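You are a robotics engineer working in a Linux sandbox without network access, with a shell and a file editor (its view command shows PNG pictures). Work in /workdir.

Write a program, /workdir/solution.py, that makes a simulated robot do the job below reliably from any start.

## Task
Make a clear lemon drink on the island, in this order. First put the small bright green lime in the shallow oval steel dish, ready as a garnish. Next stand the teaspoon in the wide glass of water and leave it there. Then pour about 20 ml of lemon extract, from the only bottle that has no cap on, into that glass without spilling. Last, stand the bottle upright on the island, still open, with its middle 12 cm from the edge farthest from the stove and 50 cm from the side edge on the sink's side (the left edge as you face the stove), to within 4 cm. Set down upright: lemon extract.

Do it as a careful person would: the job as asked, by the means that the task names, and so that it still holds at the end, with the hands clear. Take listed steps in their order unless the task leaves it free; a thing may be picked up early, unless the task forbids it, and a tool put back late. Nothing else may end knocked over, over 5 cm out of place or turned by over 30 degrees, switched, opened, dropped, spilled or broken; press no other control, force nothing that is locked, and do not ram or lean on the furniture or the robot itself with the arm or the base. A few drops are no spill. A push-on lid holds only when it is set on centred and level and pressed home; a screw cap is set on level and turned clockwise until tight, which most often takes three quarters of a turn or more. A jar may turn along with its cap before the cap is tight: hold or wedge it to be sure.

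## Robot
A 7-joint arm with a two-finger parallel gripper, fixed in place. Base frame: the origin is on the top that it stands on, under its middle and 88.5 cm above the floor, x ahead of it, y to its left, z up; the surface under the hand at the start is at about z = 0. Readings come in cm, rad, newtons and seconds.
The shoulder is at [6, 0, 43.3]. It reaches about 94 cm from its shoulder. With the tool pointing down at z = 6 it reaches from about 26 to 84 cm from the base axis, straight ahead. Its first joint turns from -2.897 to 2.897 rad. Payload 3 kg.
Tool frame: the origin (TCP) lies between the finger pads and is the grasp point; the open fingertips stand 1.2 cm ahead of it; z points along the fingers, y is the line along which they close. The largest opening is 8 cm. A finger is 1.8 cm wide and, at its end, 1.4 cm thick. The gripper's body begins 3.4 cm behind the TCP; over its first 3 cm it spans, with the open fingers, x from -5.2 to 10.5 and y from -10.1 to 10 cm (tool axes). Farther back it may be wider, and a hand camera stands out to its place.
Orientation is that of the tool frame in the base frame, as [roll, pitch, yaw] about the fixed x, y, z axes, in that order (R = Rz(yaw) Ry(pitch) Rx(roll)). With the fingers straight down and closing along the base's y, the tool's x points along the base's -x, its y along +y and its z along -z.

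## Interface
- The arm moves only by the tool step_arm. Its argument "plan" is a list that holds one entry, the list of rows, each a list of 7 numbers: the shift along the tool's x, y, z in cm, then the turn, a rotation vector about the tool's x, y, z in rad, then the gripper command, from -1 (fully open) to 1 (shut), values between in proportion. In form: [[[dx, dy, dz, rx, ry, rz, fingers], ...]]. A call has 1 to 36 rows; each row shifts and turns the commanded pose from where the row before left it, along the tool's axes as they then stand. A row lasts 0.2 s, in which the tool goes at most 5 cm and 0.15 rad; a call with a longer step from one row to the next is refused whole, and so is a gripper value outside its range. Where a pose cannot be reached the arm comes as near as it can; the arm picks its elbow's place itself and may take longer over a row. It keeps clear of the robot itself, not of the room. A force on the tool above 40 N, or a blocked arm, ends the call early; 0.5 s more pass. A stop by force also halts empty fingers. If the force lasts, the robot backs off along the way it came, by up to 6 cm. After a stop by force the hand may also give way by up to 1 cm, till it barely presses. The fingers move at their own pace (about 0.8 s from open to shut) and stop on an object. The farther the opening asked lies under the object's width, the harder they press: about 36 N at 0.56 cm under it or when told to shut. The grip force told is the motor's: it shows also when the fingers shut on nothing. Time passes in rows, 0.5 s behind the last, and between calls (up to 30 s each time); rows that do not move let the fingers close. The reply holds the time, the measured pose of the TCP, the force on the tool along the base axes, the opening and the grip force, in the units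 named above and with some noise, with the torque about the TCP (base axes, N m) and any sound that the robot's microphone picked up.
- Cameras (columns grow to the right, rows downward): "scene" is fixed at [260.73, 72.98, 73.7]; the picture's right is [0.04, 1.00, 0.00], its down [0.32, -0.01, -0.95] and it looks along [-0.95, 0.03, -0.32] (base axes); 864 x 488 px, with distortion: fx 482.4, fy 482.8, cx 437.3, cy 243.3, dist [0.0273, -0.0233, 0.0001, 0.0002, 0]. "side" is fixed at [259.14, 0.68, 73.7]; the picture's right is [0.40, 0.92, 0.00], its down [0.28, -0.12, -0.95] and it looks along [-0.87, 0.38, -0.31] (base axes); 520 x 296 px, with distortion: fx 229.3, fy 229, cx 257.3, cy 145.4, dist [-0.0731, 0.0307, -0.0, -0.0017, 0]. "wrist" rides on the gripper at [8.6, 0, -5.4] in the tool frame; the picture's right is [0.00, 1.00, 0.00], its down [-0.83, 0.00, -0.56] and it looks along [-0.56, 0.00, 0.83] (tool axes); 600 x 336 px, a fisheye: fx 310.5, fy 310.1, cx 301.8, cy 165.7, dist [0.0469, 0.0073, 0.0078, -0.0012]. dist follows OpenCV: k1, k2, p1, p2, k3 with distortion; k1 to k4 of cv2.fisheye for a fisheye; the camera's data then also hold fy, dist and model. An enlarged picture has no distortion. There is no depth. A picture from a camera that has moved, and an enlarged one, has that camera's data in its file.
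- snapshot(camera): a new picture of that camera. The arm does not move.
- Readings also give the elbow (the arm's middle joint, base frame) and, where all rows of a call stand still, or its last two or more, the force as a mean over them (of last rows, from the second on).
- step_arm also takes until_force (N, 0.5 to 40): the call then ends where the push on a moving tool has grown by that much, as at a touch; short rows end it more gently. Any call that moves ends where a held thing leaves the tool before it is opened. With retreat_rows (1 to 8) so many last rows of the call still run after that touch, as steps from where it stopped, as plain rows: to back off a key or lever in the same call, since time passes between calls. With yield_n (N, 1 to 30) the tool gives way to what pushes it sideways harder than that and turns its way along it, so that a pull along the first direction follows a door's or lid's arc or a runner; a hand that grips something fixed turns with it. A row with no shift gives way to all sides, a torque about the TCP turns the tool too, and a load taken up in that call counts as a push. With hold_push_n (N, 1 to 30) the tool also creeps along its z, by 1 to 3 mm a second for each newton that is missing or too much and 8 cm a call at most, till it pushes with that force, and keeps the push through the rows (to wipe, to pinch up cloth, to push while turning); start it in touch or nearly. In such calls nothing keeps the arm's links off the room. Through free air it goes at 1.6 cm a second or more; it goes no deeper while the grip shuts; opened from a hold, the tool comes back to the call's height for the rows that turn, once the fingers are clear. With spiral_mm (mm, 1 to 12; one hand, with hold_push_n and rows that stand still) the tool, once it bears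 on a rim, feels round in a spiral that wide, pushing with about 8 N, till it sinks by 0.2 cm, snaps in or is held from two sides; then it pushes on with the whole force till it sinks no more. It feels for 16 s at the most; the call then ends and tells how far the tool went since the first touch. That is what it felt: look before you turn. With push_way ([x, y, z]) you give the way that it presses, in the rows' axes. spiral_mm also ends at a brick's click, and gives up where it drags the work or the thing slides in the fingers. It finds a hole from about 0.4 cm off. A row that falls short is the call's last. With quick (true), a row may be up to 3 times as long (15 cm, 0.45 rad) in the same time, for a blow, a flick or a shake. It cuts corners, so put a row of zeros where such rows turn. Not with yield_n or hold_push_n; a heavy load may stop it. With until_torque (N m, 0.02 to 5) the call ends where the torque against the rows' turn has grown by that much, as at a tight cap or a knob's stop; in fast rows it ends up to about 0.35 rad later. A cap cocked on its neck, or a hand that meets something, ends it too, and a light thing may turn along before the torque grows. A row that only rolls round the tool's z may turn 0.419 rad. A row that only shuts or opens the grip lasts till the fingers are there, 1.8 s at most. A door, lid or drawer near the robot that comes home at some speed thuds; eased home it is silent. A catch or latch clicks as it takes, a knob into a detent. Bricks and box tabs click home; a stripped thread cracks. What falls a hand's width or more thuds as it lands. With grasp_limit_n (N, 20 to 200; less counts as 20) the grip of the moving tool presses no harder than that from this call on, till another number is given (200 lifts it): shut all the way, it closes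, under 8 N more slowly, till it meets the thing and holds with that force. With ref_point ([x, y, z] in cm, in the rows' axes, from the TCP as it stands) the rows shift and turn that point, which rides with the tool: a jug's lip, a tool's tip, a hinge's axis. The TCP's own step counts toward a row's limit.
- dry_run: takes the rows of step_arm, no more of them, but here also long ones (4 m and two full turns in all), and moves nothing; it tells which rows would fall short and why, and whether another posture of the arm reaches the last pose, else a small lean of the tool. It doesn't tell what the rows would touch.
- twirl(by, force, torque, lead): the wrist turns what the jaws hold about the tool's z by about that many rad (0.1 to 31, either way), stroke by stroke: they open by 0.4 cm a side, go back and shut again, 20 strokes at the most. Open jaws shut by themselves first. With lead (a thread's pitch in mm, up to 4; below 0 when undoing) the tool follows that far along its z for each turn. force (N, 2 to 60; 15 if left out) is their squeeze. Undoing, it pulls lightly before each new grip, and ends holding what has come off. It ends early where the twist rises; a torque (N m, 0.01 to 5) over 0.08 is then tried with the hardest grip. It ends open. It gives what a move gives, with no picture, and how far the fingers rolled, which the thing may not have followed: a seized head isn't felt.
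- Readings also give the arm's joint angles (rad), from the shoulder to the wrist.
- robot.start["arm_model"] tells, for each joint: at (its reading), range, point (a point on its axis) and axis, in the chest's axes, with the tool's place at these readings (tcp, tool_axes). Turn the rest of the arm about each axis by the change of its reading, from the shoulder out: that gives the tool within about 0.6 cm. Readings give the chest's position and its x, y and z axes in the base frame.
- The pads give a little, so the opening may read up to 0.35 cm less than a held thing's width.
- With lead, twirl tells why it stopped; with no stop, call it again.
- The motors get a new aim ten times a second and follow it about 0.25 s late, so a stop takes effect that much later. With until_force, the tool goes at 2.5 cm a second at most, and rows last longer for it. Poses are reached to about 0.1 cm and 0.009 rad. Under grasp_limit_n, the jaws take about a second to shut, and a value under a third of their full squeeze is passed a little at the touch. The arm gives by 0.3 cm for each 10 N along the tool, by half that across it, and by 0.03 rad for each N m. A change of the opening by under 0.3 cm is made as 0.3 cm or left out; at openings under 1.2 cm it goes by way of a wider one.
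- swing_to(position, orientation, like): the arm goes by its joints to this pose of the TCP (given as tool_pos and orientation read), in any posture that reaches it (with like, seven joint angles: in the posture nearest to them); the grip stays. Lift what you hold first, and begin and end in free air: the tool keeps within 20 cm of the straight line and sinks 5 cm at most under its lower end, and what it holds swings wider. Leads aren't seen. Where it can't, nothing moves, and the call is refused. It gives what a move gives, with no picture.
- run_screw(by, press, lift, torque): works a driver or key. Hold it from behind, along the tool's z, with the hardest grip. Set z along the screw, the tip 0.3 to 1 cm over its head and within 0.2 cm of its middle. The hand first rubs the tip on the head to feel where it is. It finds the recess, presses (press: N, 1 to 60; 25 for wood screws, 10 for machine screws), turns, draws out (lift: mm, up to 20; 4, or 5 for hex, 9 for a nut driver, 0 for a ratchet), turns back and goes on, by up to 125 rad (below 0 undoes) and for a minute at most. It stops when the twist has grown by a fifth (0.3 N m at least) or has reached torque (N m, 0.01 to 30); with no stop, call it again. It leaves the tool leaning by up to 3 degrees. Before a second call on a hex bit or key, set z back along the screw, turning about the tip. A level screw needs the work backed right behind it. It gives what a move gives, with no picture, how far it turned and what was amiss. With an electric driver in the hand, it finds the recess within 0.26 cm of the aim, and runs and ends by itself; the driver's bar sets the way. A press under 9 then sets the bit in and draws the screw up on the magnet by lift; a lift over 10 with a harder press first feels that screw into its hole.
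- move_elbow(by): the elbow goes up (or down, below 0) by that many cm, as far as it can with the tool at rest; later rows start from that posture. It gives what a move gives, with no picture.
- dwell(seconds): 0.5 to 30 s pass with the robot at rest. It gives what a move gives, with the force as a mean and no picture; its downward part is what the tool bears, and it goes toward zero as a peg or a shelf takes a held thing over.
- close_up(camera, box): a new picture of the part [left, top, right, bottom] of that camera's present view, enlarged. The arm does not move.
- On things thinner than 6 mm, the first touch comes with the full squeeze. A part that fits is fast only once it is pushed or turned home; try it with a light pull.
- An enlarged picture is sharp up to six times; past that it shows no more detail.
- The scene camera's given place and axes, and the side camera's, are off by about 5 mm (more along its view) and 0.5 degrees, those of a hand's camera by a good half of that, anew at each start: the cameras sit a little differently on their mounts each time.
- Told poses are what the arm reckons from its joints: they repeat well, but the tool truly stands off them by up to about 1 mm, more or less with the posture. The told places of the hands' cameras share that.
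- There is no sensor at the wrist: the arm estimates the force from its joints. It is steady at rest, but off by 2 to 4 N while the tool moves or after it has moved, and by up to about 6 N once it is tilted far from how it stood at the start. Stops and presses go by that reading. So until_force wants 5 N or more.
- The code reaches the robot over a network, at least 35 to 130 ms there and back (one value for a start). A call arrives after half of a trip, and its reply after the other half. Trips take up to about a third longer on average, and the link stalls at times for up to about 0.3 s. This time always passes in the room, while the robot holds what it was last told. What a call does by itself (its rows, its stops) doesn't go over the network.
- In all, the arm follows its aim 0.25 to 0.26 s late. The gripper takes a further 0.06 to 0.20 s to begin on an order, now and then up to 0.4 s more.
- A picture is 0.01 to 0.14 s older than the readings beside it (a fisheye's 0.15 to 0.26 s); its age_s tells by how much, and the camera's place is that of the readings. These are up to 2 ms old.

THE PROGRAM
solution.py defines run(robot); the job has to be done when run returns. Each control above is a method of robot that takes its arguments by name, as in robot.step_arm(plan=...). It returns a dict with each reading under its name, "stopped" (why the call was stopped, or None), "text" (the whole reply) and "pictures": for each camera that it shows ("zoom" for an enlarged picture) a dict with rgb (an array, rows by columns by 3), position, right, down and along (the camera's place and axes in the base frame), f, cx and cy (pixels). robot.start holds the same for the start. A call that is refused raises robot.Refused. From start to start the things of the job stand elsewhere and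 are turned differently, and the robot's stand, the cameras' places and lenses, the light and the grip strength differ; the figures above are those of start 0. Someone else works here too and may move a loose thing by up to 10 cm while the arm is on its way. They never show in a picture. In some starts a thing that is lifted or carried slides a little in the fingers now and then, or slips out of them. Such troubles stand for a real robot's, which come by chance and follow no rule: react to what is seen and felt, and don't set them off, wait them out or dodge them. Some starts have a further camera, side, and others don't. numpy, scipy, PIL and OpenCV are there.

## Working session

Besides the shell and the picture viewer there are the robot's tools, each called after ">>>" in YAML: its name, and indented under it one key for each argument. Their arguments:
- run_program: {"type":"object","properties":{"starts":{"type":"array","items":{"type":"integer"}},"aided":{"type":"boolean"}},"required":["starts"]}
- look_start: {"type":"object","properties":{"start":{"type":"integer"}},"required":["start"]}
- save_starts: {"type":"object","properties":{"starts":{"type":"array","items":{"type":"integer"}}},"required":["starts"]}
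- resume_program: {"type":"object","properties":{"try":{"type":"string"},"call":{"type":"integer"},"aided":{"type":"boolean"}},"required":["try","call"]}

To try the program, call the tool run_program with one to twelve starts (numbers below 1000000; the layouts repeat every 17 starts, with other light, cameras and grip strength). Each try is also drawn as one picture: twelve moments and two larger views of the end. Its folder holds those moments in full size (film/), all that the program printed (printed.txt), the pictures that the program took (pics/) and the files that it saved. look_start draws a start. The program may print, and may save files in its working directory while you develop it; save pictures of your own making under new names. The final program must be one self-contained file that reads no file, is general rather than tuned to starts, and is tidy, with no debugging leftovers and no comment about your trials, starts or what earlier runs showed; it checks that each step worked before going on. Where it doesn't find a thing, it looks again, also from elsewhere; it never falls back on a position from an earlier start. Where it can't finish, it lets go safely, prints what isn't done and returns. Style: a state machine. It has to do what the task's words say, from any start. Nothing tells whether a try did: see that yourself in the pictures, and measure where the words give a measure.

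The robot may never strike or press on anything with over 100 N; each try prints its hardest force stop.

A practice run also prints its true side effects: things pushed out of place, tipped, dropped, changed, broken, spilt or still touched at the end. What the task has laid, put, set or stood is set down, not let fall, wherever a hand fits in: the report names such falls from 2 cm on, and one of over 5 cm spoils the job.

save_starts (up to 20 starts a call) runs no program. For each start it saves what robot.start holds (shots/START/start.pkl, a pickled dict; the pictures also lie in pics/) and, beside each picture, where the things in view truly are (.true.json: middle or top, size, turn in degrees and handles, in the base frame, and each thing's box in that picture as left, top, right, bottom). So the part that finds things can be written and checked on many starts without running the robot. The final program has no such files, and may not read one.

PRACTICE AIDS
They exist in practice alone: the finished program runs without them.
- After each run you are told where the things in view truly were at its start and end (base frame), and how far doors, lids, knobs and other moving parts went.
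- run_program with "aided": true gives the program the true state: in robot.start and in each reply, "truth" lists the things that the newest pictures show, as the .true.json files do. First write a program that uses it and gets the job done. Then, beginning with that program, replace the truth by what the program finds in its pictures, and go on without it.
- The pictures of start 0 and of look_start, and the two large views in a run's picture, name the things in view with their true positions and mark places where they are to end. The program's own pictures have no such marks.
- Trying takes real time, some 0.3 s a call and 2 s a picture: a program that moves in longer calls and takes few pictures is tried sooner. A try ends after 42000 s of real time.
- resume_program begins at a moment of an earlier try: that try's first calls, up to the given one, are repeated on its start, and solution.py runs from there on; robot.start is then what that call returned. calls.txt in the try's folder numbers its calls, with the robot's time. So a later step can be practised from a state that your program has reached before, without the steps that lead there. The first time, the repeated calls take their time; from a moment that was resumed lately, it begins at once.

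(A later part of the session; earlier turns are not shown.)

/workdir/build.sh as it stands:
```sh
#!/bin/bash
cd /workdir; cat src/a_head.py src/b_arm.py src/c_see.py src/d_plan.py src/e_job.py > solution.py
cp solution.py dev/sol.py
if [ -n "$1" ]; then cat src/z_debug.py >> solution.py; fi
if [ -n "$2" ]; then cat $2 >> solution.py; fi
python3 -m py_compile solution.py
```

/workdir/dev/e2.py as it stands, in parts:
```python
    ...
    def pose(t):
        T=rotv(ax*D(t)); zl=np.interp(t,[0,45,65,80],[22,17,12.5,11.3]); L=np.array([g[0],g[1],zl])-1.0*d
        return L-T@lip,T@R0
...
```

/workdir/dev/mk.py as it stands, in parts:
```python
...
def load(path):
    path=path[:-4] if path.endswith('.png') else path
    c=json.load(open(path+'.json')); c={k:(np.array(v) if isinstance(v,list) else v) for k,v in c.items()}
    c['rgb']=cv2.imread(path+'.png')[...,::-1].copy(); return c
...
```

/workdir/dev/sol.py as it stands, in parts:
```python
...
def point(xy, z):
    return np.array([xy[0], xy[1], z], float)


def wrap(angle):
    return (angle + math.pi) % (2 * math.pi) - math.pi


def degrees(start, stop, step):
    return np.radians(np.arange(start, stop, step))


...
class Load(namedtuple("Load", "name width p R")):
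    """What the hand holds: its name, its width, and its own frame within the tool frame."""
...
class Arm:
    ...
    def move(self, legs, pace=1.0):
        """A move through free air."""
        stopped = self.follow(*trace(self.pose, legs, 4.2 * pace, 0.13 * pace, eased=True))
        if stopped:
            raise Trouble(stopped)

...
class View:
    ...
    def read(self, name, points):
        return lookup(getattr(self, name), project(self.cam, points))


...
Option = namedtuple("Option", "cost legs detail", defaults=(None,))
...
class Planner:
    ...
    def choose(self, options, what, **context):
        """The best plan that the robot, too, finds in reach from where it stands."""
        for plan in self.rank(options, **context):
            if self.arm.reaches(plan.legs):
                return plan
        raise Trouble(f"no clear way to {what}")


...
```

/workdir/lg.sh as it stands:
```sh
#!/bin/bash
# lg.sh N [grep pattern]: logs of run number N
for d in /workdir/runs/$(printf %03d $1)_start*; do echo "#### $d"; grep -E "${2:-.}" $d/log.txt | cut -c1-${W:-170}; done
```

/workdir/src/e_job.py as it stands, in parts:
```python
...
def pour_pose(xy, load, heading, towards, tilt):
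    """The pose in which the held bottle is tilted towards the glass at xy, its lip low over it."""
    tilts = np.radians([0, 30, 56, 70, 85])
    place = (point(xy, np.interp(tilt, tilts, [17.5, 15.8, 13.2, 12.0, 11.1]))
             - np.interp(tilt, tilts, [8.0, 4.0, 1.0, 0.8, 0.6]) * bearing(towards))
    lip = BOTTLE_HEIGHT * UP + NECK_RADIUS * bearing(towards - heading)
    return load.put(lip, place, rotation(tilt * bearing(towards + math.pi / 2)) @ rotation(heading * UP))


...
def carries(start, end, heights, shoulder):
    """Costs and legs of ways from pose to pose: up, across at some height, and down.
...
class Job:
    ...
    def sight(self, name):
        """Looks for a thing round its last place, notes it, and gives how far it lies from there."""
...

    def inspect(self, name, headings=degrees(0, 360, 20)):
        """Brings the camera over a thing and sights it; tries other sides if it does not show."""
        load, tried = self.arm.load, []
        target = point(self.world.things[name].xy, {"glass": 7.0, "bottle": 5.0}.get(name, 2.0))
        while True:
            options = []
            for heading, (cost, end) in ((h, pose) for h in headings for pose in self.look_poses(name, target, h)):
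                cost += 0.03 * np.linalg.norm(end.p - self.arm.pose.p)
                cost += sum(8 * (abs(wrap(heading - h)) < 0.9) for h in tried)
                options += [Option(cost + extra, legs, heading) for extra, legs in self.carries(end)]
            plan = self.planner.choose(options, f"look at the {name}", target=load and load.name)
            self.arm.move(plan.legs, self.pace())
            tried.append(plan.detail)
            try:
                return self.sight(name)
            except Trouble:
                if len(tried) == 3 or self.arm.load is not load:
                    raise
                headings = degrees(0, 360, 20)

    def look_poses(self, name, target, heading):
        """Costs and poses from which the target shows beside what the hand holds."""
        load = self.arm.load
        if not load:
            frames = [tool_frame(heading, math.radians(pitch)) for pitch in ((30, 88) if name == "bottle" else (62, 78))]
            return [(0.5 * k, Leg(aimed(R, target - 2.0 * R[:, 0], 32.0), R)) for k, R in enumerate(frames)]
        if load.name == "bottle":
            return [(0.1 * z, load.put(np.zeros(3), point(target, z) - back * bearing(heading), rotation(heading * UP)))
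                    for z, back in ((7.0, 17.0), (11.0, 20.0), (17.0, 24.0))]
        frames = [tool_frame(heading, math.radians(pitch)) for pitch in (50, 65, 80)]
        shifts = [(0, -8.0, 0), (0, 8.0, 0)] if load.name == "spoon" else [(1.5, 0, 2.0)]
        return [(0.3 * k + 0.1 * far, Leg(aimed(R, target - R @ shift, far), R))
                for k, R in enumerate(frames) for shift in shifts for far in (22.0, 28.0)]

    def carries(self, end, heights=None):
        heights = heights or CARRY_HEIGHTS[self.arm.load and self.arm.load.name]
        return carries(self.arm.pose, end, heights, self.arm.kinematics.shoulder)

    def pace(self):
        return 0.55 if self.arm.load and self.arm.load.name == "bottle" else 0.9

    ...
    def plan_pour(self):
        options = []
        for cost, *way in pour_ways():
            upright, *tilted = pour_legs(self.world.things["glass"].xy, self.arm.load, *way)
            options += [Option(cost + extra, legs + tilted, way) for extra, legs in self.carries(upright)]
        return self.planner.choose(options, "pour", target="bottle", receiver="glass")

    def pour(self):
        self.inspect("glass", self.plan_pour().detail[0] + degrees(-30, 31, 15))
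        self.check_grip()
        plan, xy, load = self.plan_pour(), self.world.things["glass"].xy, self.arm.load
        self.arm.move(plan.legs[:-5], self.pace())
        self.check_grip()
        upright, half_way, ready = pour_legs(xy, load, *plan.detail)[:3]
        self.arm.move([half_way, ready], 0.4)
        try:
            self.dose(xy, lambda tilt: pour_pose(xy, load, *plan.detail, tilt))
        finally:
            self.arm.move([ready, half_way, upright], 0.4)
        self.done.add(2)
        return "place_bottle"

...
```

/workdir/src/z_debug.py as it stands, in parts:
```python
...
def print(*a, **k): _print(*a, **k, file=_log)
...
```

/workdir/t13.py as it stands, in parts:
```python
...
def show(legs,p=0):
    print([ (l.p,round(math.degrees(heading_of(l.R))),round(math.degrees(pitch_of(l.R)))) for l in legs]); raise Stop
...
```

View /workdir/runs/011_start8/film.png

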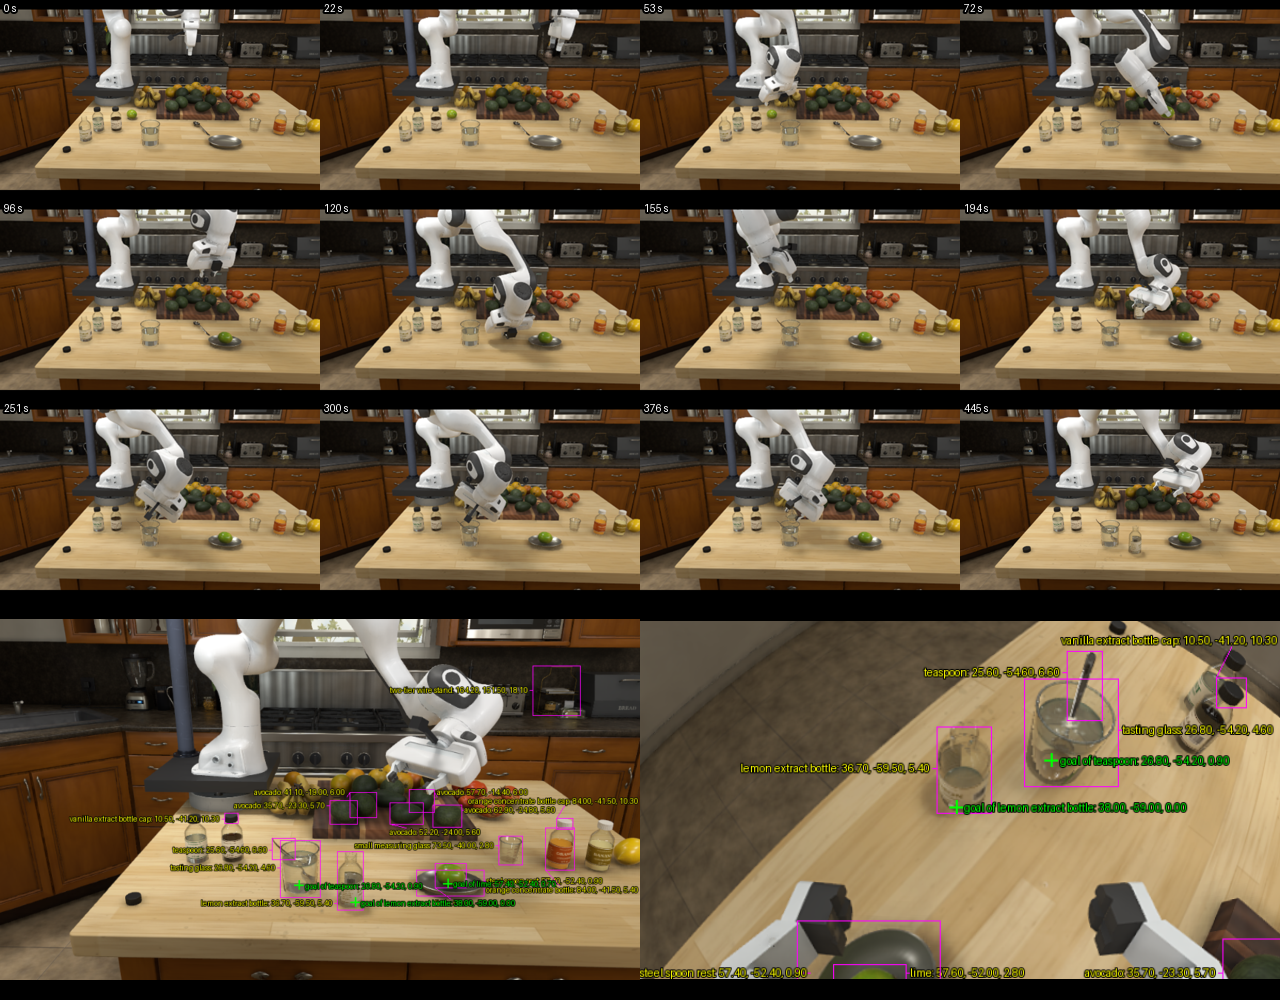

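```bash
cd /workdir && ./lg.sh 11 'held .* bottle|gripped 4\.[4-9]|height error' | head -60; cat > t26.py <<'E'
import sys; sys.path.insert(0,'dev')
from mk import *
import glob, pickle
for d in sorted(glob.glob('runs/011_start*')):
    print(d)
    for f in sorted(glob.glob(d+'/held_*_bottle.pkl')):
        h=pickle.load(open(f,'rb')); p,R=h['pose']; L=Load(*h['load']); t=h['truth']
        c=(np.array(t['centre'])-p)@R; e=(c-L.p)@L.R-[0,0,5.35]
        tl=math.degrees(math.acos(min(1,(R@L.R)[2,2])))
        print('  ',f[-14:-11],np.round(e,2),t['tilt'],round(tl),h['opening'])
E
python3 t26.py
```

```text
#### /workdir/runs/011_start1
   gripped 4.58 [-4.05  0.    1.82]
   gripped 4.55 [-4.04  0.    1.84]
   gripped 4.55 [-4.19 -0.    1.95]
   gripped 4.55 [-4.06 -0.    1.89]
      [held #404 t=600.8 bottle off (own axes) [ 0.18 -0.02  0.01] tilt 0 vs 0 open 4.55]
   height error 0.58 water [ 13.94 -45.95   6.84]
#### /workdir/runs/011_start12
   gripped 4.73 [-3.91  0.    2.25]
      [held #184 t=275.3 bottle off (own axes) [ 0.05 -0.09 -0.02] tilt 0 vs 0 open 4.62]
   height error -0.55 water [ 26.33 -45.13   5.9 ]
      [held #211 t=340.2 bottle off (own axes) [0.28 0.04 0.  ] tilt 56 vs 56 open 4.56]
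#### /workdir/runs/011_start13
   gripped 4.55 [-4.1  -0.    1.81]
      [held #125 t=183.4 bottle off (own axes) [ 0.27 -0.01  0.03] tilt 0 vs 0 open 4.55]
   height error 0.15 water [ 29.91 -67.2    6.49]
#### /workdir/runs/011_start2
   gripped 4.41 [-1.46  0.    2.51]
   gripped 4.58 [-4.14  0.    1.77]
      [held #182 t=263.9 bottle off (own axes) [ 0.18 -0.09  0.09] tilt 0 vs 0 open 4.58]
   height error -0.37 water [ 26.17 -38.08   6.  ]
      [held #233 t=396.5 bottle off (own axes) [-0.04 -0.02 -0.01] tilt 56 vs 56 open 4.57]
#### /workdir/runs/011_start4
   gripped 4.62 [-2.   0.   2.1]
   gripped 4.62 [-3.95  0.    2.01]
      [held #135 t=220.0 bottle off (own axes) [ 0.1   0.05 -0.  ] tilt 56 vs 56 open 4.56]
   height error 0.06 water [ 19.24 -57.54   6.45]
#### /workdir/runs/011_start8
   gripped 4.71 [-4.   -0.    2.15]
      [held #133 t=194.4 bottle off (own axes) [ 0.31 -0.01  0.  ] tilt 0 vs 0 open 4.59]
   height error 0.41 water [ 26.47 -54.06   6.72]
      [held #178 t=307.2 bottle off (own axes) [ 0.62  0.1  -0.34] tilt 51 vs 56 open 4.52]
      [held #208 t=396.5 bottle off (own axes) [ 0.79  0.06 -0.66] tilt 55 vs 56 open 4.52]
runs/011_start1
   404 [ 0.18 -0.02  0.01] 0 0 4.55
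   406 [ 0.18 -0.02  0.01] 0 0 4.55
   410 [0.23 0.04 0.03] 0 0 4.55
   413 [ 0.26  0.05 -0.06] 56 56 4.55
   419 [0.15 0.   0.01] 56 56 4.55
   425 [ 0.21  0.07 -0.01] 56 56 4.55
   431 [0.21 0.08 0.01] 56 56 4.55
   437 [0.19 0.   0.03] 56 56 4.55
   443 [ 0.2  -0.01  0.04] 57 57 4.55
   449 [ 0.21  0.03 -0.04] 56 56 4.55
runs/011_start12
   184 [ 0.05 -0.09 -0.02] 0 0 4.62
   186 [ 0.05 -0.08 -0.01] 0 0 4.62
   190 [ 0.02 -0.08 -0.06] 0 0 4.62
   193 [ 0.12 -0.05  0.05] 56 56 4.62
   199 [ 0.11 -0.05 -0.06] 56 56 4.62
   205 [0.23 0.05 0.01] 56 56 4.56
   211 [0.28 0.04 0.  ] 56 56 4.56
   217 [ 0.23  0.03 -0.02] 56 56 4.56
   223 [ 0.27  0.02 -0.07] 56 56 4.56
runs/011_start13
   125 [ 0.27 -0.01  0.03] 0 0 4.55
   127 [ 0.28 -0.02  0.03] 0 0 4.55
   131 [ 0.24 -0.04 -0.02] 0 0 4.55
   134 [ 0.28 -0.03 -0.02] 56 56 4.55
   140 [ 0.31 -0.06  0.05] 56 56 4.55
   146 [ 0.29 -0.04  0.05] 56 56 4.55
   152 [ 0.23 -0.    0.02] 56 56 4.55
   158 [ 0.29 -0.01 -0.06] 56 56 4.55
   164 [ 0.3  -0.05 -0.02] 56 56 4.55
runs/011_start2
   182 [ 0.18 -0.09  0.09] 0 0 4.58
   184 [ 0.18 -0.09  0.1 ] 0 0 4.58
   188 [ 0.12 -0.05  0.03] 0 0 4.58
   191 [ 0.01  0.04 -0.  ] 56 56 4.58
   197 [ 0.02 -0.04 -0.05] 56 56 4.58
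   203 [ 0.04  0.02 -0.02] 56 56 4.58
   209 [ 0.03 -0.09 -0.03] 56 56 4.57
   215 [ 0.06  0.01 -0.02] 56 56 4.57
   221 [ 0.02 -0.04  0.  ] 56 56 4.57
   227 [ 0.04 -0.01 -0.09] 56 56 4.57
   233 [-0.04 -0.02 -0.01] 56 56 4.57
runs/011_start4
   126 [-0.06 -0.03  0.03] 0 0 4.62
   128 [-0.06 -0.03  0.04] 0 0 4.62
   132 [-0.08  0.03  0.01] 0 0 4.62
   135 [ 0.1   0.05 -0.  ] 56 56 4.56
   141 [ 0.15  0.03 -0.01] 56 56 4.55
   147 [ 0.05 -0.01 -0.03] 56 56 4.55
   153 [ 0.11  0.05 -0.05] 57 57 4.55
   159 [0.07 0.   0.  ] 56 56 4.55
   165 [ 0.07 -0.03 -0.03] 56 56 4.55
   171 [0.07 0.02 0.03] 56 56 4.55
runs/011_start8
   133 [ 0.31 -0.01  0.  ] 0 0 4.59
   135 [ 0.31 -0.01  0.  ] 0 0 4.59
   139 [0.29 0.01 0.  ] 0 0 4.59
   142 [0.29 0.07 0.04] 56 56 4.59
   148 [0.49 0.04 0.02] 56 56 4.52
   154 [ 0.41  0.07 -0.02] 56 56 4.52
   160 [0.39 0.09 0.01] 56 56 4.52
   166 [0.47 0.07 0.01] 56 56 4.52
   172 [ 0.46  0.05 -0.02] 56 56 4.52
   178 [ 0.62  0.1  -0.34] 51 56 4.52
   184 [ 0.56  0.05 -0.39] 51 56 4.52
   190 [ 0.68  0.03 -0.3 ] 51 56 4.52
   196 [ 0.65  0.08 -0.32] 51 56 4.52
   202 [ 0.64  0.02 -0.4 ] 51 56 4.52
   208 [ 0.79  0.06 -0.66] 55 56 4.52
   214 [ 0.76  0.01 -0.62] 55 56 4.52
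```

```bash
cd /workdir && python3 - <<'E'
import re
f='src/e_job.py'; s=open(f).read()
old=s[s.index('    def inspect(self'):s.index('    def look_poses')]
new='''    def inspect(self, name, facing=None):
        """Brings the camera over a thing and sights it; tries other sides if it does not show."""
        load, tried = self.arm.load, []
        target = point(self.world.things[name].xy, {"glass": 7.0, "bottle": 5.0}.get(name, 2.0))
        while True:
            options = []
            for heading in degrees(0, 360, 15):
                shunned = sum(8 * (abs(wrap(heading - h)) < 0.9) for h in tried)
                shunned += 0 if facing is None else 3 * max(abs(wrap(heading - facing)) - 0.5, 0)
                for cost, end in self.look_poses(name, target, heading):
                    cost += shunned + 0.03 * np.linalg.norm(end.p - self.arm.pose.p)
                    options += [Option(cost + extra, legs, heading) for extra, legs in self.carries(end)]
            plan = self.planner.choose(options, f"look at the {name}", target=load and load.name)
            self.arm.move(plan.legs, self.pace())
            tried.append(plan.detail)
            try:
                return self.sight(name)
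            except Trouble:
                if len(tried) == 3 or self.arm.load is not load:
                    raise

'''
s=s.replace(old,new)
s=s.replace('self.inspect("glass", self.plan_pour().detail[0] + degrees(-30, 31, 15))','self.inspect("glass", facing=self.plan_pour().detail[0])')
s=s.replace('[17.5, 15.8, 13.2, 12.0, 11.1]','[17.5, 16.2, 14.0, 12.9, 12.0]')
open(f,'w').write(s)
E
./build.sh debug
```

```text
(no output)
```

>>> run_program:
  starts: [20,22,23,24,26,28,31,32,33]
  aided: true

```text
start 20: the program ran to its end; ended at 570 s after 351 calls; force stops 0; side effects: none; picture: runs/012_start20/film.png
truly, at the start (base frame, cm): lime middle [11.7, -44.1, 2.3], turned -119.0 degrees; steel spoon rest middle [69.9, -55.2, 0.9], turned 43.0 degrees; teaspoon middle [62.4, -30.4, 0.7], turned -41.0 degrees; glass top [12.1, -60.6, 0.9], turned 159.0 degrees; two-tier wire stand middle [164.2, 156.5, 18.1], turned 0.0 degrees; lemon extract bottle middle [1.4, -57.5, 5.4], turned 119.0 degrees; tasting glass middle [12.1, -60.6, 4.6], turned 159.0 degrees; island top top [48.1, -17.5, 0.0], turned 0.0 degrees; avocado middle [35.7, -18.3, 5.7], turned 0.0 degrees; avocado middle [41.1, -14.0, 6.0], turned 0.0 degrees; avocado middle [52.2, -19.0, 5.6], turned 0.0 degrees; vanilla extract bottle cap middle [10.5, -36.2, 10.3], turned -3.0 degrees; avocado middle [48.5, -7.1, 5.3], turned 0.0 degrees
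truly, at the end (base frame, cm): lime middle [69.5, -54.0, 2.7], turned 83.0 degrees; steel spoon rest middle [70.0, -54.6, 0.9], turned 44.0 degrees; teaspoon middle [10.8, -60.3, 6.6], turned -21.0 degrees; glass top [12.1, -60.6, 0.9], turned 159.0 degrees; two-tier wire stand middle [164.2, 156.5, 18.1], turned 0.0 degrees; lemon extract bottle middle [37.4, -54.2, 5.4], turned -42.0 degrees; tasting glass middle [12.1, -60.6, 4.6], turned 159.0 degrees; island top top [48.1, -17.5, 0.0], turned 0.0 degrees; avocado middle [52.2, -19.0, 5.6], turned 0.0 degrees; small measuring glass middle [73.5, -35.0, 2.8], turned 0.0 degrees; avocado middle [62.9, -19.8, 5.6], turned 0.0 degrees; avocado middle [35.7, -18.3, 5.7], turned 0.0 degrees; orange concentrate bottle cap middle [84.0, -36.5, 10.3], turned 10.0 degrees; avocado middle [41.1, -14.0, 6.0], turned 0.0 degrees; orange concentrate bottle middle [84.0, -36.5, 5.4], turned 10.0 degrees; avocado middle [57.7, -9.4, 6.0], turned 0.0 degrees
truly, parts that move: left island drawer slides from 0 (shut) to 380 (open) mm: 0 at the start, 0 to 0 on the way, 0 at the end; right island drawer slides from 0 (shut) to 380 (open) mm: 0 at the start, 0 to 0 on the way, 0 at the end
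END [0, 1, 2, 3] {'survey': 4, 'pick_spoon': 4, 'set_aside': 2}

start 22: the program ran to its end; ended at 307 s after 174 calls; force stops 0; side effects: none; picture: runs/012_start22/film.png
truly, at the start (base frame, cm): lime middle [17.6, -16.6, 2.3], turned -9.0 degrees; steel spoon rest middle [80.6, -40.4, 0.9], turned 42.0 degrees; teaspoon middle [46.9, -36.7, 0.7], turned -173.0 degrees; glass top [17.3, -41.8, 0.9], turned -142.0 degrees; two-tier wire stand middle [164.2, 166.5, 18.1], turned 0.0 degrees; lemon extract bottle middle [5.6, -49.5, 5.4], turned 93.0 degrees; tasting glass middle [17.3, -41.8, 4.6], turned -142.0 degrees; island top top [48.1, -7.5, 0.0], turned 0.0 degrees; vanilla extract bottle cap middle [10.5, -26.2, 10.3], turned -3.0 degrees; mint extract bottle cap middle [2.5, -27.0, 10.3], turned 6.0 degrees; vanilla extract bottle middle [10.5, -26.2, 5.4], turned -3.0 degrees; mint extract bottle middle [2.5, -27.0, 5.4], turned 6.0 degrees; avocado middle [35.7, -8.3, 5.7], turned 0.0 degrees; lemon extract bottle cap middle [-5.0, -45.0, 0.7], turned 0.0 degrees
truly, at the end (base frame, cm): lime middle [80.0, -39.8, 2.7], turned -145.0 degrees; steel spoon rest middle [80.6, -40.4, 0.9], turned 41.0 degrees; teaspoon middle [18.3, -41.0, 6.6], turned -136.0 degrees; glass top [17.3, -41.8, 0.9], turned -142.0 degrees; two-tier wire stand middle [164.2, 166.5, 18.1], turned 0.0 degrees; lemon extract bottle middle [37.8, -43.8, 5.4], turned -160.0 degrees; tasting glass middle [17.3, -41.8, 4.6], turned -142.0 degrees; island top top [48.1, -7.5, 0.0], turned 0.0 degrees; vanilla extract bottle cap middle [10.3, -26.2, 10.3], turned -2.0 degrees; vanilla extract bottle middle [10.3, -26.2, 5.4], turned -2.0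 degrees; mint extract bottle cap middle [2.5, -27.0, 10.3], turned 6.0 degrees; lemon extract bottle cap middle [-5.0, -45.0, 0.7], turned 0.0 degrees; mint extract bottle middle [2.5, -27.0, 5.4], turned 6.0 degrees; left island drawer middle [23.9, -31.0, -14.4], slid to 0.0 (shut 0.0, open 38.0)
truly, parts that move: left island drawer slides from 0 (shut) to 380 (open) mm: 0 at the start, 0 to 0 on the way, 0 at the end; right island drawer slides from 0 (shut) to 380 (open) mm: 0 at the start, 0 to 0 on the way, 0 at the end
END [0, 1, 2, 3] {}

start 23: the program ran to its end; ended at 335 s after 185 calls; force stops 0; side effects: none; picture: runs/012_start23/film.png
truly, at the start (base frame, cm): lime middle [36.6, -49.6, 2.3], turned -21.0 degrees; steel spoon rest middle [75.3, -44.8, 0.9], turned -132.0 degrees; teaspoon middle [48.4, -27.9, 0.7], turned -129.0 degrees; glass top [17.6, -40.3, 0.9], turned -98.0 degrees; two-tier wire stand middle [164.2, 166.5, 18.1], turned 0.0 degrees; lemon extract bottle middle [2.9, -46.9, 5.4], turned 84.0 degrees; tasting glass middle [17.6, -40.3, 4.6], turned -98.0 degrees; island top top [48.1, -7.5, 0.0], turned 0.0 degrees; avocado middle [35.7, -8.3, 5.7], turned 0.0 degrees; avocado middle [41.1, -4.0, 6.0], turned 0.0 degrees; avocado middle [52.2, -9.0, 5.6], turned 0.0 degrees; avocado middle [48.5, 2.9, 5.3], turned 0.0 degrees; avocado middle [42.6, 10.5, 6.4], turned 0.0 degrees; avocado middle [57.7, 0.6, 6.0], turned 0.0 degrees; avocado middle [50.6, 9.5, 6.2], turned 0.0 degrees; vanilla extract bottle cap middle [10.5, -26.2, 10.3], turned -3.0 degrees
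truly, at the end (base frame, cm): lime middle [77.2, -44.2, 2.7], turned -170.0 degrees; steel spoon rest middle [75.3, -44.8, 0.9], turned -132.0 degrees; teaspoon middle [18.8, -39.7, 6.6], turned -137.0 degrees; glass top [17.6, -40.3, 0.9], turned -98.0 degrees; two-tier wire stand middle [164.2, 166.5, 18.1], turned 0.0 degrees; lemon extract bottle middle [38.0, -44.1, 5.4], turned 24.0 degrees; tasting glass middle [17.6, -40.3, 4.6], turned -98.0 degrees; island top top [48.1, -7.5, 0.0], turned 0.0 degrees; vanilla extract bottle cap middle [10.5, -26.2, 10.3], turned -3.0 degrees; vanilla extract bottle middle [10.5, -26.2, 5.4], turned -3.0 degrees; mint extract bottle cap middle [2.5, -27.0, 10.3], turned 6.0 degrees; lemon extract bottle cap middle [-5.0, -45.0, 0.7], turned 0.0 degrees; mint extract bottle middle [2.5, -27.0, 5.4], turned 6.0 degrees
END [0, 1, 2, 3] {}

start 24: the program ran to its end; ended at 385 s after 221 calls; force stops 0; side effects: none; picture: runs/012_start24/film.png
truly, at the start (base frame, cm): lime middle [32.2, -51.5, 2.3], turned -175.0 degrees; steel spoon rest middle [53.2, -62.4, 0.9], turned 131.0 degrees; teaspoon middle [52.2, -47.4, 0.7], turned -157.0 degrees; glass top [23.9, -67.9, 0.9], turned -130.0 degrees; two-tier wire stand middle [164.2, 146.5, 18.1], turned 0.0 degrees; lemon extract bottle middle [7.4, -65.0, 5.4], turned -42.0 degrees; tasting glass middle [23.9, -67.9, 4.6], turned -130.0 degrees; island top top [48.1, -27.5, 0.0], turned 0.0 degrees; vanilla extract bottle cap middle [10.5, -46.2, 10.3], turned -3.0 degrees; mint extract bottle cap middle [2.5, -47.0, 10.3], turned 6.0 degrees; vanilla extract bottle middle [10.5, -46.2, 5.4], turned -3.0 degrees; mint extract bottle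 middle [2.5, -47.0, 5.4], turned 6.0 degrees; avocado middle [35.7, -28.3, 5.7], turned 0.0 degrees; lemon extract bottle cap middle [-5.0, -65.0, 0.7], turned 0.0 degrees; avocado middle [41.1, -24.0, 6.0], turned 0.0 degrees
truly, at the end (base frame, cm): lime middle [54.5, -62.2, 2.7], turned -168.0 degrees; steel spoon rest middle [53.2, -62.4, 0.9], turned 131.0 degrees; teaspoon middle [22.8, -68.4, 6.6], turned 29.0 degrees; glass top [23.9, -67.9, 0.9], turned -130.0 degrees; two-tier wire stand middle [164.2, 146.5, 18.1], turned 0.0 degrees; lemon extract bottle middle [38.2, -64.3, 5.4], turned -142.0 degrees; tasting glass middle [23.9, -67.9, 4.6], turned -130.0 degrees; avocado middle [52.2, -29.0, 5.6], turned 0.0 degrees; avocado middle [35.7, -28.3, 5.7], turned 0.0 degrees; avocado middle [41.1, -24.0, 6.0], turned 0.0 degrees; avocado middle [62.9, -29.8, 5.6], turned 0.0 degrees; small measuring glass middle [73.5, -45.0, 2.8], turned 0.0 degrees; vanilla extract bottle cap middle [10.5, -46.2, 10.3], turned -3.0 degrees; avocado middle [57.7, -19.4, 6.0], turned 0.0 degrees; avocado middle [48.5, -17.1, 5.3], turned 0.0 degrees; vanilla extract bottle middle [10.5, -46.2, 5.4], turned -3.0 degrees
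truly, parts that move: left island drawer slides from 0 (shut) to 380 (open) mm: 0 at the start, 0 to 0 on the way, 0 at the end; right island drawer slides from 0 (shut) to 380 (open) mm: 0 at the start, 0 to 0 on the way, 0 at the end
END [0, 1, 2, 3] {'survey': 2}

start 26: the program ran to its end; ended at 361 s after 216 calls; force stops 0; side effects: none; picture: runs/012_start26/film.png
truly, at the start (base frame, cm): lime middle [28.5, -38.4, 2.3], turned -97.0 degrees; steel spoon rest middle [62.0, -58.3, 0.9], turned 94.0 degrees; teaspoon middle [43.6, -57.2, 0.7], turned 99.0 degrees; glass top [28.3, -67.8, 0.9], turned 126.0 degrees; two-tier wire stand middle [164.2, 146.5, 18.1], turned 0.0 degrees; lemon extract bottle middle [3.5, -72.4, 5.4], turned 164.0 degrees; tasting glass middle [28.3, -67.8, 4.6], turned 126.0 degrees; island top top [48.1, -27.5, 0.0], turned 0.0 degrees; avocado middle [35.7, -28.3, 5.7], turned 0.0 degrees; avocado middle [41.1, -24.0, 6.0], turned 0.0 degrees; avocado middle [52.2, -29.0, 5.6], turned 0.0 degrees; avocado middle [48.5, -17.1, 5.3], turned 0.0 degrees; avocado middle [57.7, -19.4, 6.0], turned 0.0 degrees; avocado middle [62.9, -29.8, 5.6], turned 0.0 degrees; avocado middle [42.6, -9.5, 6.4], turned 0.0 degrees; avocado middle [50.6, -10.5, 6.2], turned 0.0 degrees
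truly, at the end (base frame, cm): lime middle [63.0, -59.9, 2.7], turned 95.0 degrees; steel spoon rest middle [62.3, -58.2, 0.9], turned 94.0 degrees; teaspoon middle [27.4, -68.7, 6.6], turned 43.0 degrees; glass top [28.3, -67.8, 0.9], turned 126.0 degrees; two-tier wire stand middle [164.2, 146.5, 18.1], turned 0.0 degrees; lemon extract bottle middle [37.7, -64.5, 5.4], turned -173.0 degrees; tasting glass middle [28.3, -67.8, 4.6], turned 126.0 degrees; avocado middle [35.7, -28.3, 5.7], turned 0.0 degrees; avocado middle [52.2, -29.0, 5.6], turned 0.0 degrees; avocado middle [41.1, -24.0, 6.0], turned 0.0 degrees; vanilla extract bottle cap middle [10.5, -46.2, 10.3], turned -3.0 degrees; avocado middle [62.9, -29.8, 5.6], turned 0.0 degrees; vanilla extract bottle middle [10.5, -46.2, 5.4], turned -3.0 degrees; avocado middle [48.5, -17.1, 5.3], turned 0.0 degrees; small measuring glass middle [73.5, -45.0, 2.8], turned 0.0 degrees; avocado middle [57.7, -19.4, 6.0], turned 0.0 degrees
END [0, 1, 2, 3] {'survey': 2}

start 28: the program ran to its end; ended at 340 s after 189 calls; force stops 0; side effects: none; picture: runs/012_start28/film.png
truly, at the start (base frame, cm): lime middle [43.2, -37.9, 2.3], turned -46.0 degrees; steel spoon rest middle [62.8, -54.3, 0.9], turned 10.0 degrees; teaspoon middle [56.4, -38.8, 0.7], turned 72.0 degrees; glass top [18.9, -45.8, 0.9], turned -79.0 degrees; two-tier wire stand middle [164.2, 151.5, 18.1], turned 0.0 degrees; lemon extract bottle middle [6.5, -51.2, 5.4], turned 73.0 degrees; tasting glass middle [18.9, -45.8, 4.6], turned -79.0 degrees; island top top [48.1, -22.5, 0.0], turned 0.0 degrees; vanilla extract bottle cap middle [10.5, -41.2, 10.3], turned -3.0 degrees; mint extract bottle cap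 middle [2.5, -42.0, 10.3], turned 6.0 degrees; vanilla extract bottle middle [10.5, -41.2, 5.4], turned -3.0 degrees; avocado middle [35.7, -23.3, 5.7], turned 0.0 degrees; mint extract bottle middle [2.5, -42.0, 5.4], turned 6.0 degrees; avocado middle [41.1, -19.0, 6.0], turned 0.0 degrees; avocado middle [52.2, -24.0, 5.6], turned 0.0 degrees; banana bunch middle [21.8, -6.5, 5.0], turned 0.0 degrees
truly, at the end (base frame, cm): lime middle [64.6, -52.8, 2.7], turned 168.0 degrees; steel spoon rest middle [62.9, -53.6, 0.9], turned 9.0 degrees; teaspoon middle [18.0, -44.8, 6.6], turned -53.0 degrees; glass top [18.9, -45.8, 0.9], turned -79.0 degrees; two-tier wire stand middle [164.2, 151.5, 18.1], turned 0.0 degrees; lemon extract bottle middle [38.6, -59.4, 5.4], turned 72.0 degrees; tasting glass middle [18.9, -45.8, 4.6], turned -79.0 degrees; island top top [48.1, -22.5, 0.0], turned 0.0 degrees; vanilla extract bottle cap middle [10.5, -41.2, 10.3], turned -3.0 degrees; vanilla extract bottle middle [10.5, -41.2, 5.4], turned -3.0 degrees; mint extract bottle cap middle [2.5, -42.0, 10.3], turned 6.0 degrees; lemon extract bottle cap middle [-5.0, -60.0, 0.7], turned 0.0 degrees; mint extract bottle middle [2.5, -42.0, 5.4], turned 6.0 degrees; left island drawer middle [23.9, -46.0, -14.4], slid to 0.0 (shut 0.0, open 38.0)
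truly, parts that move: left island drawer slides from 0 (shut) to 380 (open) mm: 0 at the start, 0 to 0 on the way, 0 at the end; right island drawer slides from 0 (shut) to 380 (open) mm: 0 at the start, 0 to 0 on the way, 0 at the end
END [0, 1, 2, 3] {}

start 31: the program ran to its end; ended at 349 s after 177 calls; force stops 0; side effects: none; picture: runs/012_start31/film.png
truly, at the start (base frame, cm): lime middle [31.9, -47.1, 2.3], turned -136.0 degrees; steel spoon rest middle [67.7, -56.3, 0.9], turned 99.0 degrees; teaspoon middle [49.8, -42.8, 0.7], turned -58.0 degrees; glass top [28.1, -57.8, 0.9], turned 105.0 degrees; two-tier wire stand middle [164.2, 151.5, 18.1], turned 0.0 degrees; lemon extract bottle middle [0.8, -66.5, 5.4], turned 45.0 degrees; tasting glass middle [28.1, -57.8, 4.6], turned 105.0 degrees; island top top [48.1, -22.5, 0.0], turned 0.0 degrees; vanilla extract bottle cap middle [10.5, -41.2, 10.3], turned -3.0 degrees; mint extract bottle cap middle [2.5, -42.0, 10.3], turned 6.0 degrees; vanilla extract bottle middle [10.5, -41.2, 5.4], turned -3.0 degrees; mint extract bottle middle [2.5, -42.0, 5.4], turned 6.0 degrees; lemon extract bottle cap middle [-5.0, -60.0, 0.7], turned 0.0 degrees; avocado middle [35.7, -23.3, 5.7], turned 0.0 degrees
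truly, at the end (base frame, cm): lime middle [69.2, -55.0, 2.7], turned 169.0 degrees; steel spoon rest middle [67.7, -56.3, 0.9], turned 99.0 degrees; teaspoon middle [28.8, -56.8, 6.6], turned -121.0 degrees; glass top [28.1, -57.8, 0.9], turned 105.0 degrees; two-tier wire stand middle [164.2, 151.5, 18.1], turned 0.0 degrees; lemon extract bottle middle [37.6, -59.2, 5.4], turned 30.0 degrees; tasting glass middle [28.1, -57.8, 4.6], turned 105.0 degrees; avocado middle [52.2, -24.0, 5.6], turned 0.0 degrees; small measuring glass middle [73.5, -40.0, 2.8], turned 0.0 degrees; avocado middle [62.9, -24.8, 5.6], turned 0.0 degrees; avocado middle [35.7, -23.3, 5.7], turned 0.0 degrees; orange concentrate bottle cap middle [84.0, -41.5, 10.3], turned 10.0 degrees; avocado middle [41.1, -19.0, 6.0], turned 0.0 degrees; orange concentrate bottle middle [84.0, -41.5, 5.4], turned 10.0 degrees; avocado middle [57.7, -14.4, 6.0], turned 0.0 degrees; right island drawer middle [72.2, -46.0, -14.4], slid to 0.0 (shut 0.0, open 38.0)
truly, parts that move: left island drawer slides from 0 (shut) to 380 (open) mm: 0 at the start, 0 to 0 on the way, 0 at the end; right island drawer slides from 0 (shut) to 380 (open) mm: 0 at the start, 0 to 0 on the way, 0 at the end
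END [0, 1, 2, 3] {}

start 32: the program ran to its end; ended at 348 s after 183 calls; force stops 0; side effects: none; picture: runs/012_start32/film.png
truly, at the start (base frame, cm): lime middle [30.9, -40.4, 2.3], turned 159.0 degrees; steel spoon rest middle [44.7, -44.1, 0.9], turned -133.0 degrees; teaspoon middle [80.6, -26.0, 0.7], turned 33.0 degrees; glass top [27.3, -53.4, 0.9], turned 54.0 degrees; two-tier wire stand middle [164.2, 151.5, 18.1], turned 0.0 degrees; lemon extract bottle middle [4.5, -53.3, 5.4], turned -150.0 degrees; tasting glass middle [27.3, -53.4, 4.6], turned 54.0 degrees; island top top [48.1, -22.5, 0.0], turned 0.0 degrees; mint extract bottle cap middle [2.5, -42.0, 10.3], turned 6.0 degrees; vanilla extract bottle cap middle [10.5, -41.2, 10.3], turned -3.0 degrees; mint extract bottle middle [2.5, -42.0, 5.4], turned 6.0 degrees; vanilla extract bottle middle [10.5, -41.2, 5.4], turned -3.0 degrees; lemon extract bottle cap middle [-5.0, -60.0, 0.7], turned 0.0 degrees
truly, at the end (base frame, cm): lime middle [44.7, -44.0, 2.7], turned -143.0 degrees; steel spoon rest middle [44.7, -44.1, 0.9], turned -133.0 degrees; teaspoon middle [26.4, -52.5, 6.6], turned -48.0 degrees; glass top [27.3, -53.4, 0.9], turned 54.0 degrees; two-tier wire stand middle [164.2, 151.5, 18.1], turned 0.0 degrees; lemon extract bottle middle [37.7, -59.0, 5.4], turned 65.0 degrees; tasting glass middle [27.3, -53.4, 4.6], turned 54.0 degrees; island top top [48.1, -22.5, 0.0], turned 0.0 degrees; avocado middle [52.2, -24.0, 5.6], turned 0.0 degrees; avocado middle [62.9, -24.8, 5.6], turned 0.0 degrees; avocado middle [35.7, -23.3, 5.7], turned 0.0 degrees; small measuring glass middle [73.5, -40.0, 2.8], turned 0.0 degrees; avocado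 middle [41.1, -19.0, 6.0], turned 0.0 degrees; orange concentrate bottle cap middle [84.0, -41.5, 10.3], turned 10.0 degrees; avocado middle [57.7, -14.4, 6.0], turned 0.0 degrees; avocado middle [48.5, -12.1, 5.3], turned 0.0 degrees
truly, parts that move: left island drawer slides from 0 (shut) to 380 (open) mm: 0 at the start, 0 to 0 on the way, 0 at the end
END [0, 1, 2, 3] {}

start 33: the program ran to its end; ended at 508 s after 298 calls; force stops 0; side effects: none; picture: runs/012_start33/film.png
truly, at the start (base frame, cm): lime middle [31.5, -48.8, 2.3], turned -89.0 degrees; steel spoon rest middle [75.5, -44.8, 0.9], turned 113.0 degrees; teaspoon middle [52.1, -23.3, 0.7], turned -175.0 degrees; glass top [15.2, -41.1, 0.9], turned 77.0 degrees; two-tier wire stand middle [164.2, 166.5, 18.1], turned 0.0 degrees; lemon extract bottle middle [2.5, -50.2, 5.4], turned -53.0 degrees; tasting glass middle [15.2, -41.1, 4.6], turned 77.0 degrees; island top top [48.1, -7.5, 0.0], turned 0.0 degrees; avocado middle [52.2, -9.0, 5.6], turned 0.0 degrees; avocado middle [35.7, -8.3, 5.7], turned 0.0 degrees; avocado middle [41.1, -4.0, 6.0], turned 0.0 degrees; avocado middle [62.9, -9.8, 5.6], turned 0.0 degrees; avocado middle [48.5, 2.9, 5.3], turned 0.0 degrees; avocado middle [57.7, 0.6, 6.0], turned 0.0 degrees; avocado middle [50.6, 9.5, 6.2], turned 0.0 degrees; avocado middle [42.6, 10.5, 6.4], turned 0.0 degrees
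truly, at the end (base frame, cm): lime middle [76.2, -44.5, 2.7], turned 176.0 degrees; steel spoon rest middle [75.5, -44.8, 0.9], turned 113.0 degrees; teaspoon middle [15.1, -42.3, 6.6], turned 89.0 degrees; glass top [15.2, -41.1, 0.9], turned 77.0 degrees; two-tier wire stand middle [164.2, 166.5, 18.1], turned 0.0 degrees; lemon extract bottle middle [37.6, -44.3, 5.4], turned -8.0 degrees; tasting glass middle [15.2, -41.1, 4.6], turned 77.0 degrees; island top top [48.1, -7.5, 0.0], turned 0.0 degrees; vanilla extract bottle cap middle [10.5, -26.2, 10.3], turned -3.0 degrees; vanilla extract bottle middle [10.5, -26.2, 5.4], turned -3.0 degrees; mint extract bottle cap middle [2.5, -27.0, 10.3], turned 6.0 degrees; lemon extract bottle cap middle [-5.0, -45.0, 0.7], turned 0.0 degrees; mint extract bottle middle [2.5, -27.0, 5.4], turned 6.0 degrees; left island drawer middle [23.9, -31.0, -14.4], slid to 0.0 (shut 0.0, open 38.0)
truly, parts that move: left island drawer slides from 0 (shut) to 380 (open) mm: 0 at the start, 0 to 0 on the way, 0 at the end; right island drawer slides from 0 (shut) to 380 (open) mm: 0 at the start, 0 to 0 on the way, 0 at the end
END [0, 1, 2, 3] {'survey': 3, 'pick_spoon': 3}
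```

```bash
cd /workdir && W=150 ./lg.sh 12 '^[a-z_]+: |stopped|TRUTH.*(dish|glass|vanilla|mint|spoon.*0\.7\] )|none|heard' | head -100; for d in runs/012_*; do echo $d $(grep poured $d/log.txt | awk '{print $2":"$6}'); done
```

```text
#### /workdir/runs/012_start20
      [TRUTH t=91.1 dish: [69.9, -55.2, 0.9] -> [70.0, -54.6, 0.9] yaw 44.0 tilt 0]
      [TRUTH t=135.0 spoon: [62.4, -30.4, 0.7] -> [56.3, -36.6, 0.7] yaw -40.0 tilt 0]
pick_spoon: the fingers did not shut on the spoon
      [TRUTH t=203.8 spoon: [56.3, -36.6, 0.7] -> [63.3, -31.6, 0.7] yaw -30.0 tilt 13]
      [TRUTH t=284.2 spoon: [63.3, -31.6, 0.7] -> [57.1, -37.8, 0.7] yaw -42.0 tilt 0]
#### /workdir/runs/012_start22
#### /workdir/runs/012_start23
#### /workdir/runs/012_start24
check_spoon: the arm fell short
#### /workdir/runs/012_start26
      [TRUTH t=90.4 dish: [62.0, -58.3, 0.9] -> [62.3, -58.2, 0.9] yaw 94.0 tilt 0]
check_spoon: the arm fell short
#### /workdir/runs/012_start28
      [TRUTH t=94.1 dish: [62.8, -54.3, 0.9] -> [62.9, -53.6, 0.9] yaw 9.0 tilt 0]
#### /workdir/runs/012_start31
#### /workdir/runs/012_start32
#### /workdir/runs/012_start33
      [TRUTH t=143.6 spoon: [52.1, -23.3, 0.7] -> [53.6, -30.1, 0.7] yaw -80.0 tilt 0]
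pick_spoon: the fingers did not shut on the spoon
      [TRUTH t=211.6 spoon: [53.6, -30.1, 0.7] -> [46.4, -33.3, 0.7] yaw -78.0 tilt 18]
runs/012_start20 70.0:0.0 74.6:0.1 79.1:0.1 83.7:-0.4 88.3:10.0 90.6:17.7 91.1:21.6
runs/012_start22 70.0:0.0 74.6:0.1 79.2:0.4 83.6:0.7 88.1:12.1 89.9:19.9
runs/012_start23 70.0:0.0 74.6:-0.4 79.2:-0.1 83.8:-0.1 88.3:3.1 92.2:13.3 93.7:15.8 94.7:19.1
runs/012_start24 70.0:0.0 74.6:0.4 79.1:-0.4 83.6:0.3 88.2:6.4 91.3:14.8 92.5:19.2
runs/012_start26 70.0:0.0 74.6:-0.2 79.2:0.4 83.6:-0.2 88.2:8.2 90.9:17.3 91.6:20.3
runs/012_start28 70.0:0.0 74.6:-0.1 79.2:-0.6 83.8:0.1 88.3:11.2 90.3:16.9 91.0:19.1
runs/012_start31 70.0:0.0 74.6:0.1 79.2:-0.4 83.7:-0.1 88.3:10.7 90.4:18.8
runs/012_start32 70.0:0.0 74.6:-0.2 79.2:0.0 83.8:-0.7 88.3:12.4 90.1:16.2 90.9:21.0
runs/012_start33 70.0:0.0 74.6:0.1 79.2:-0.4 83.7:-0.6 88.3:4.9 91.8:15.3 92.8:16.7 93.6:20.1
```

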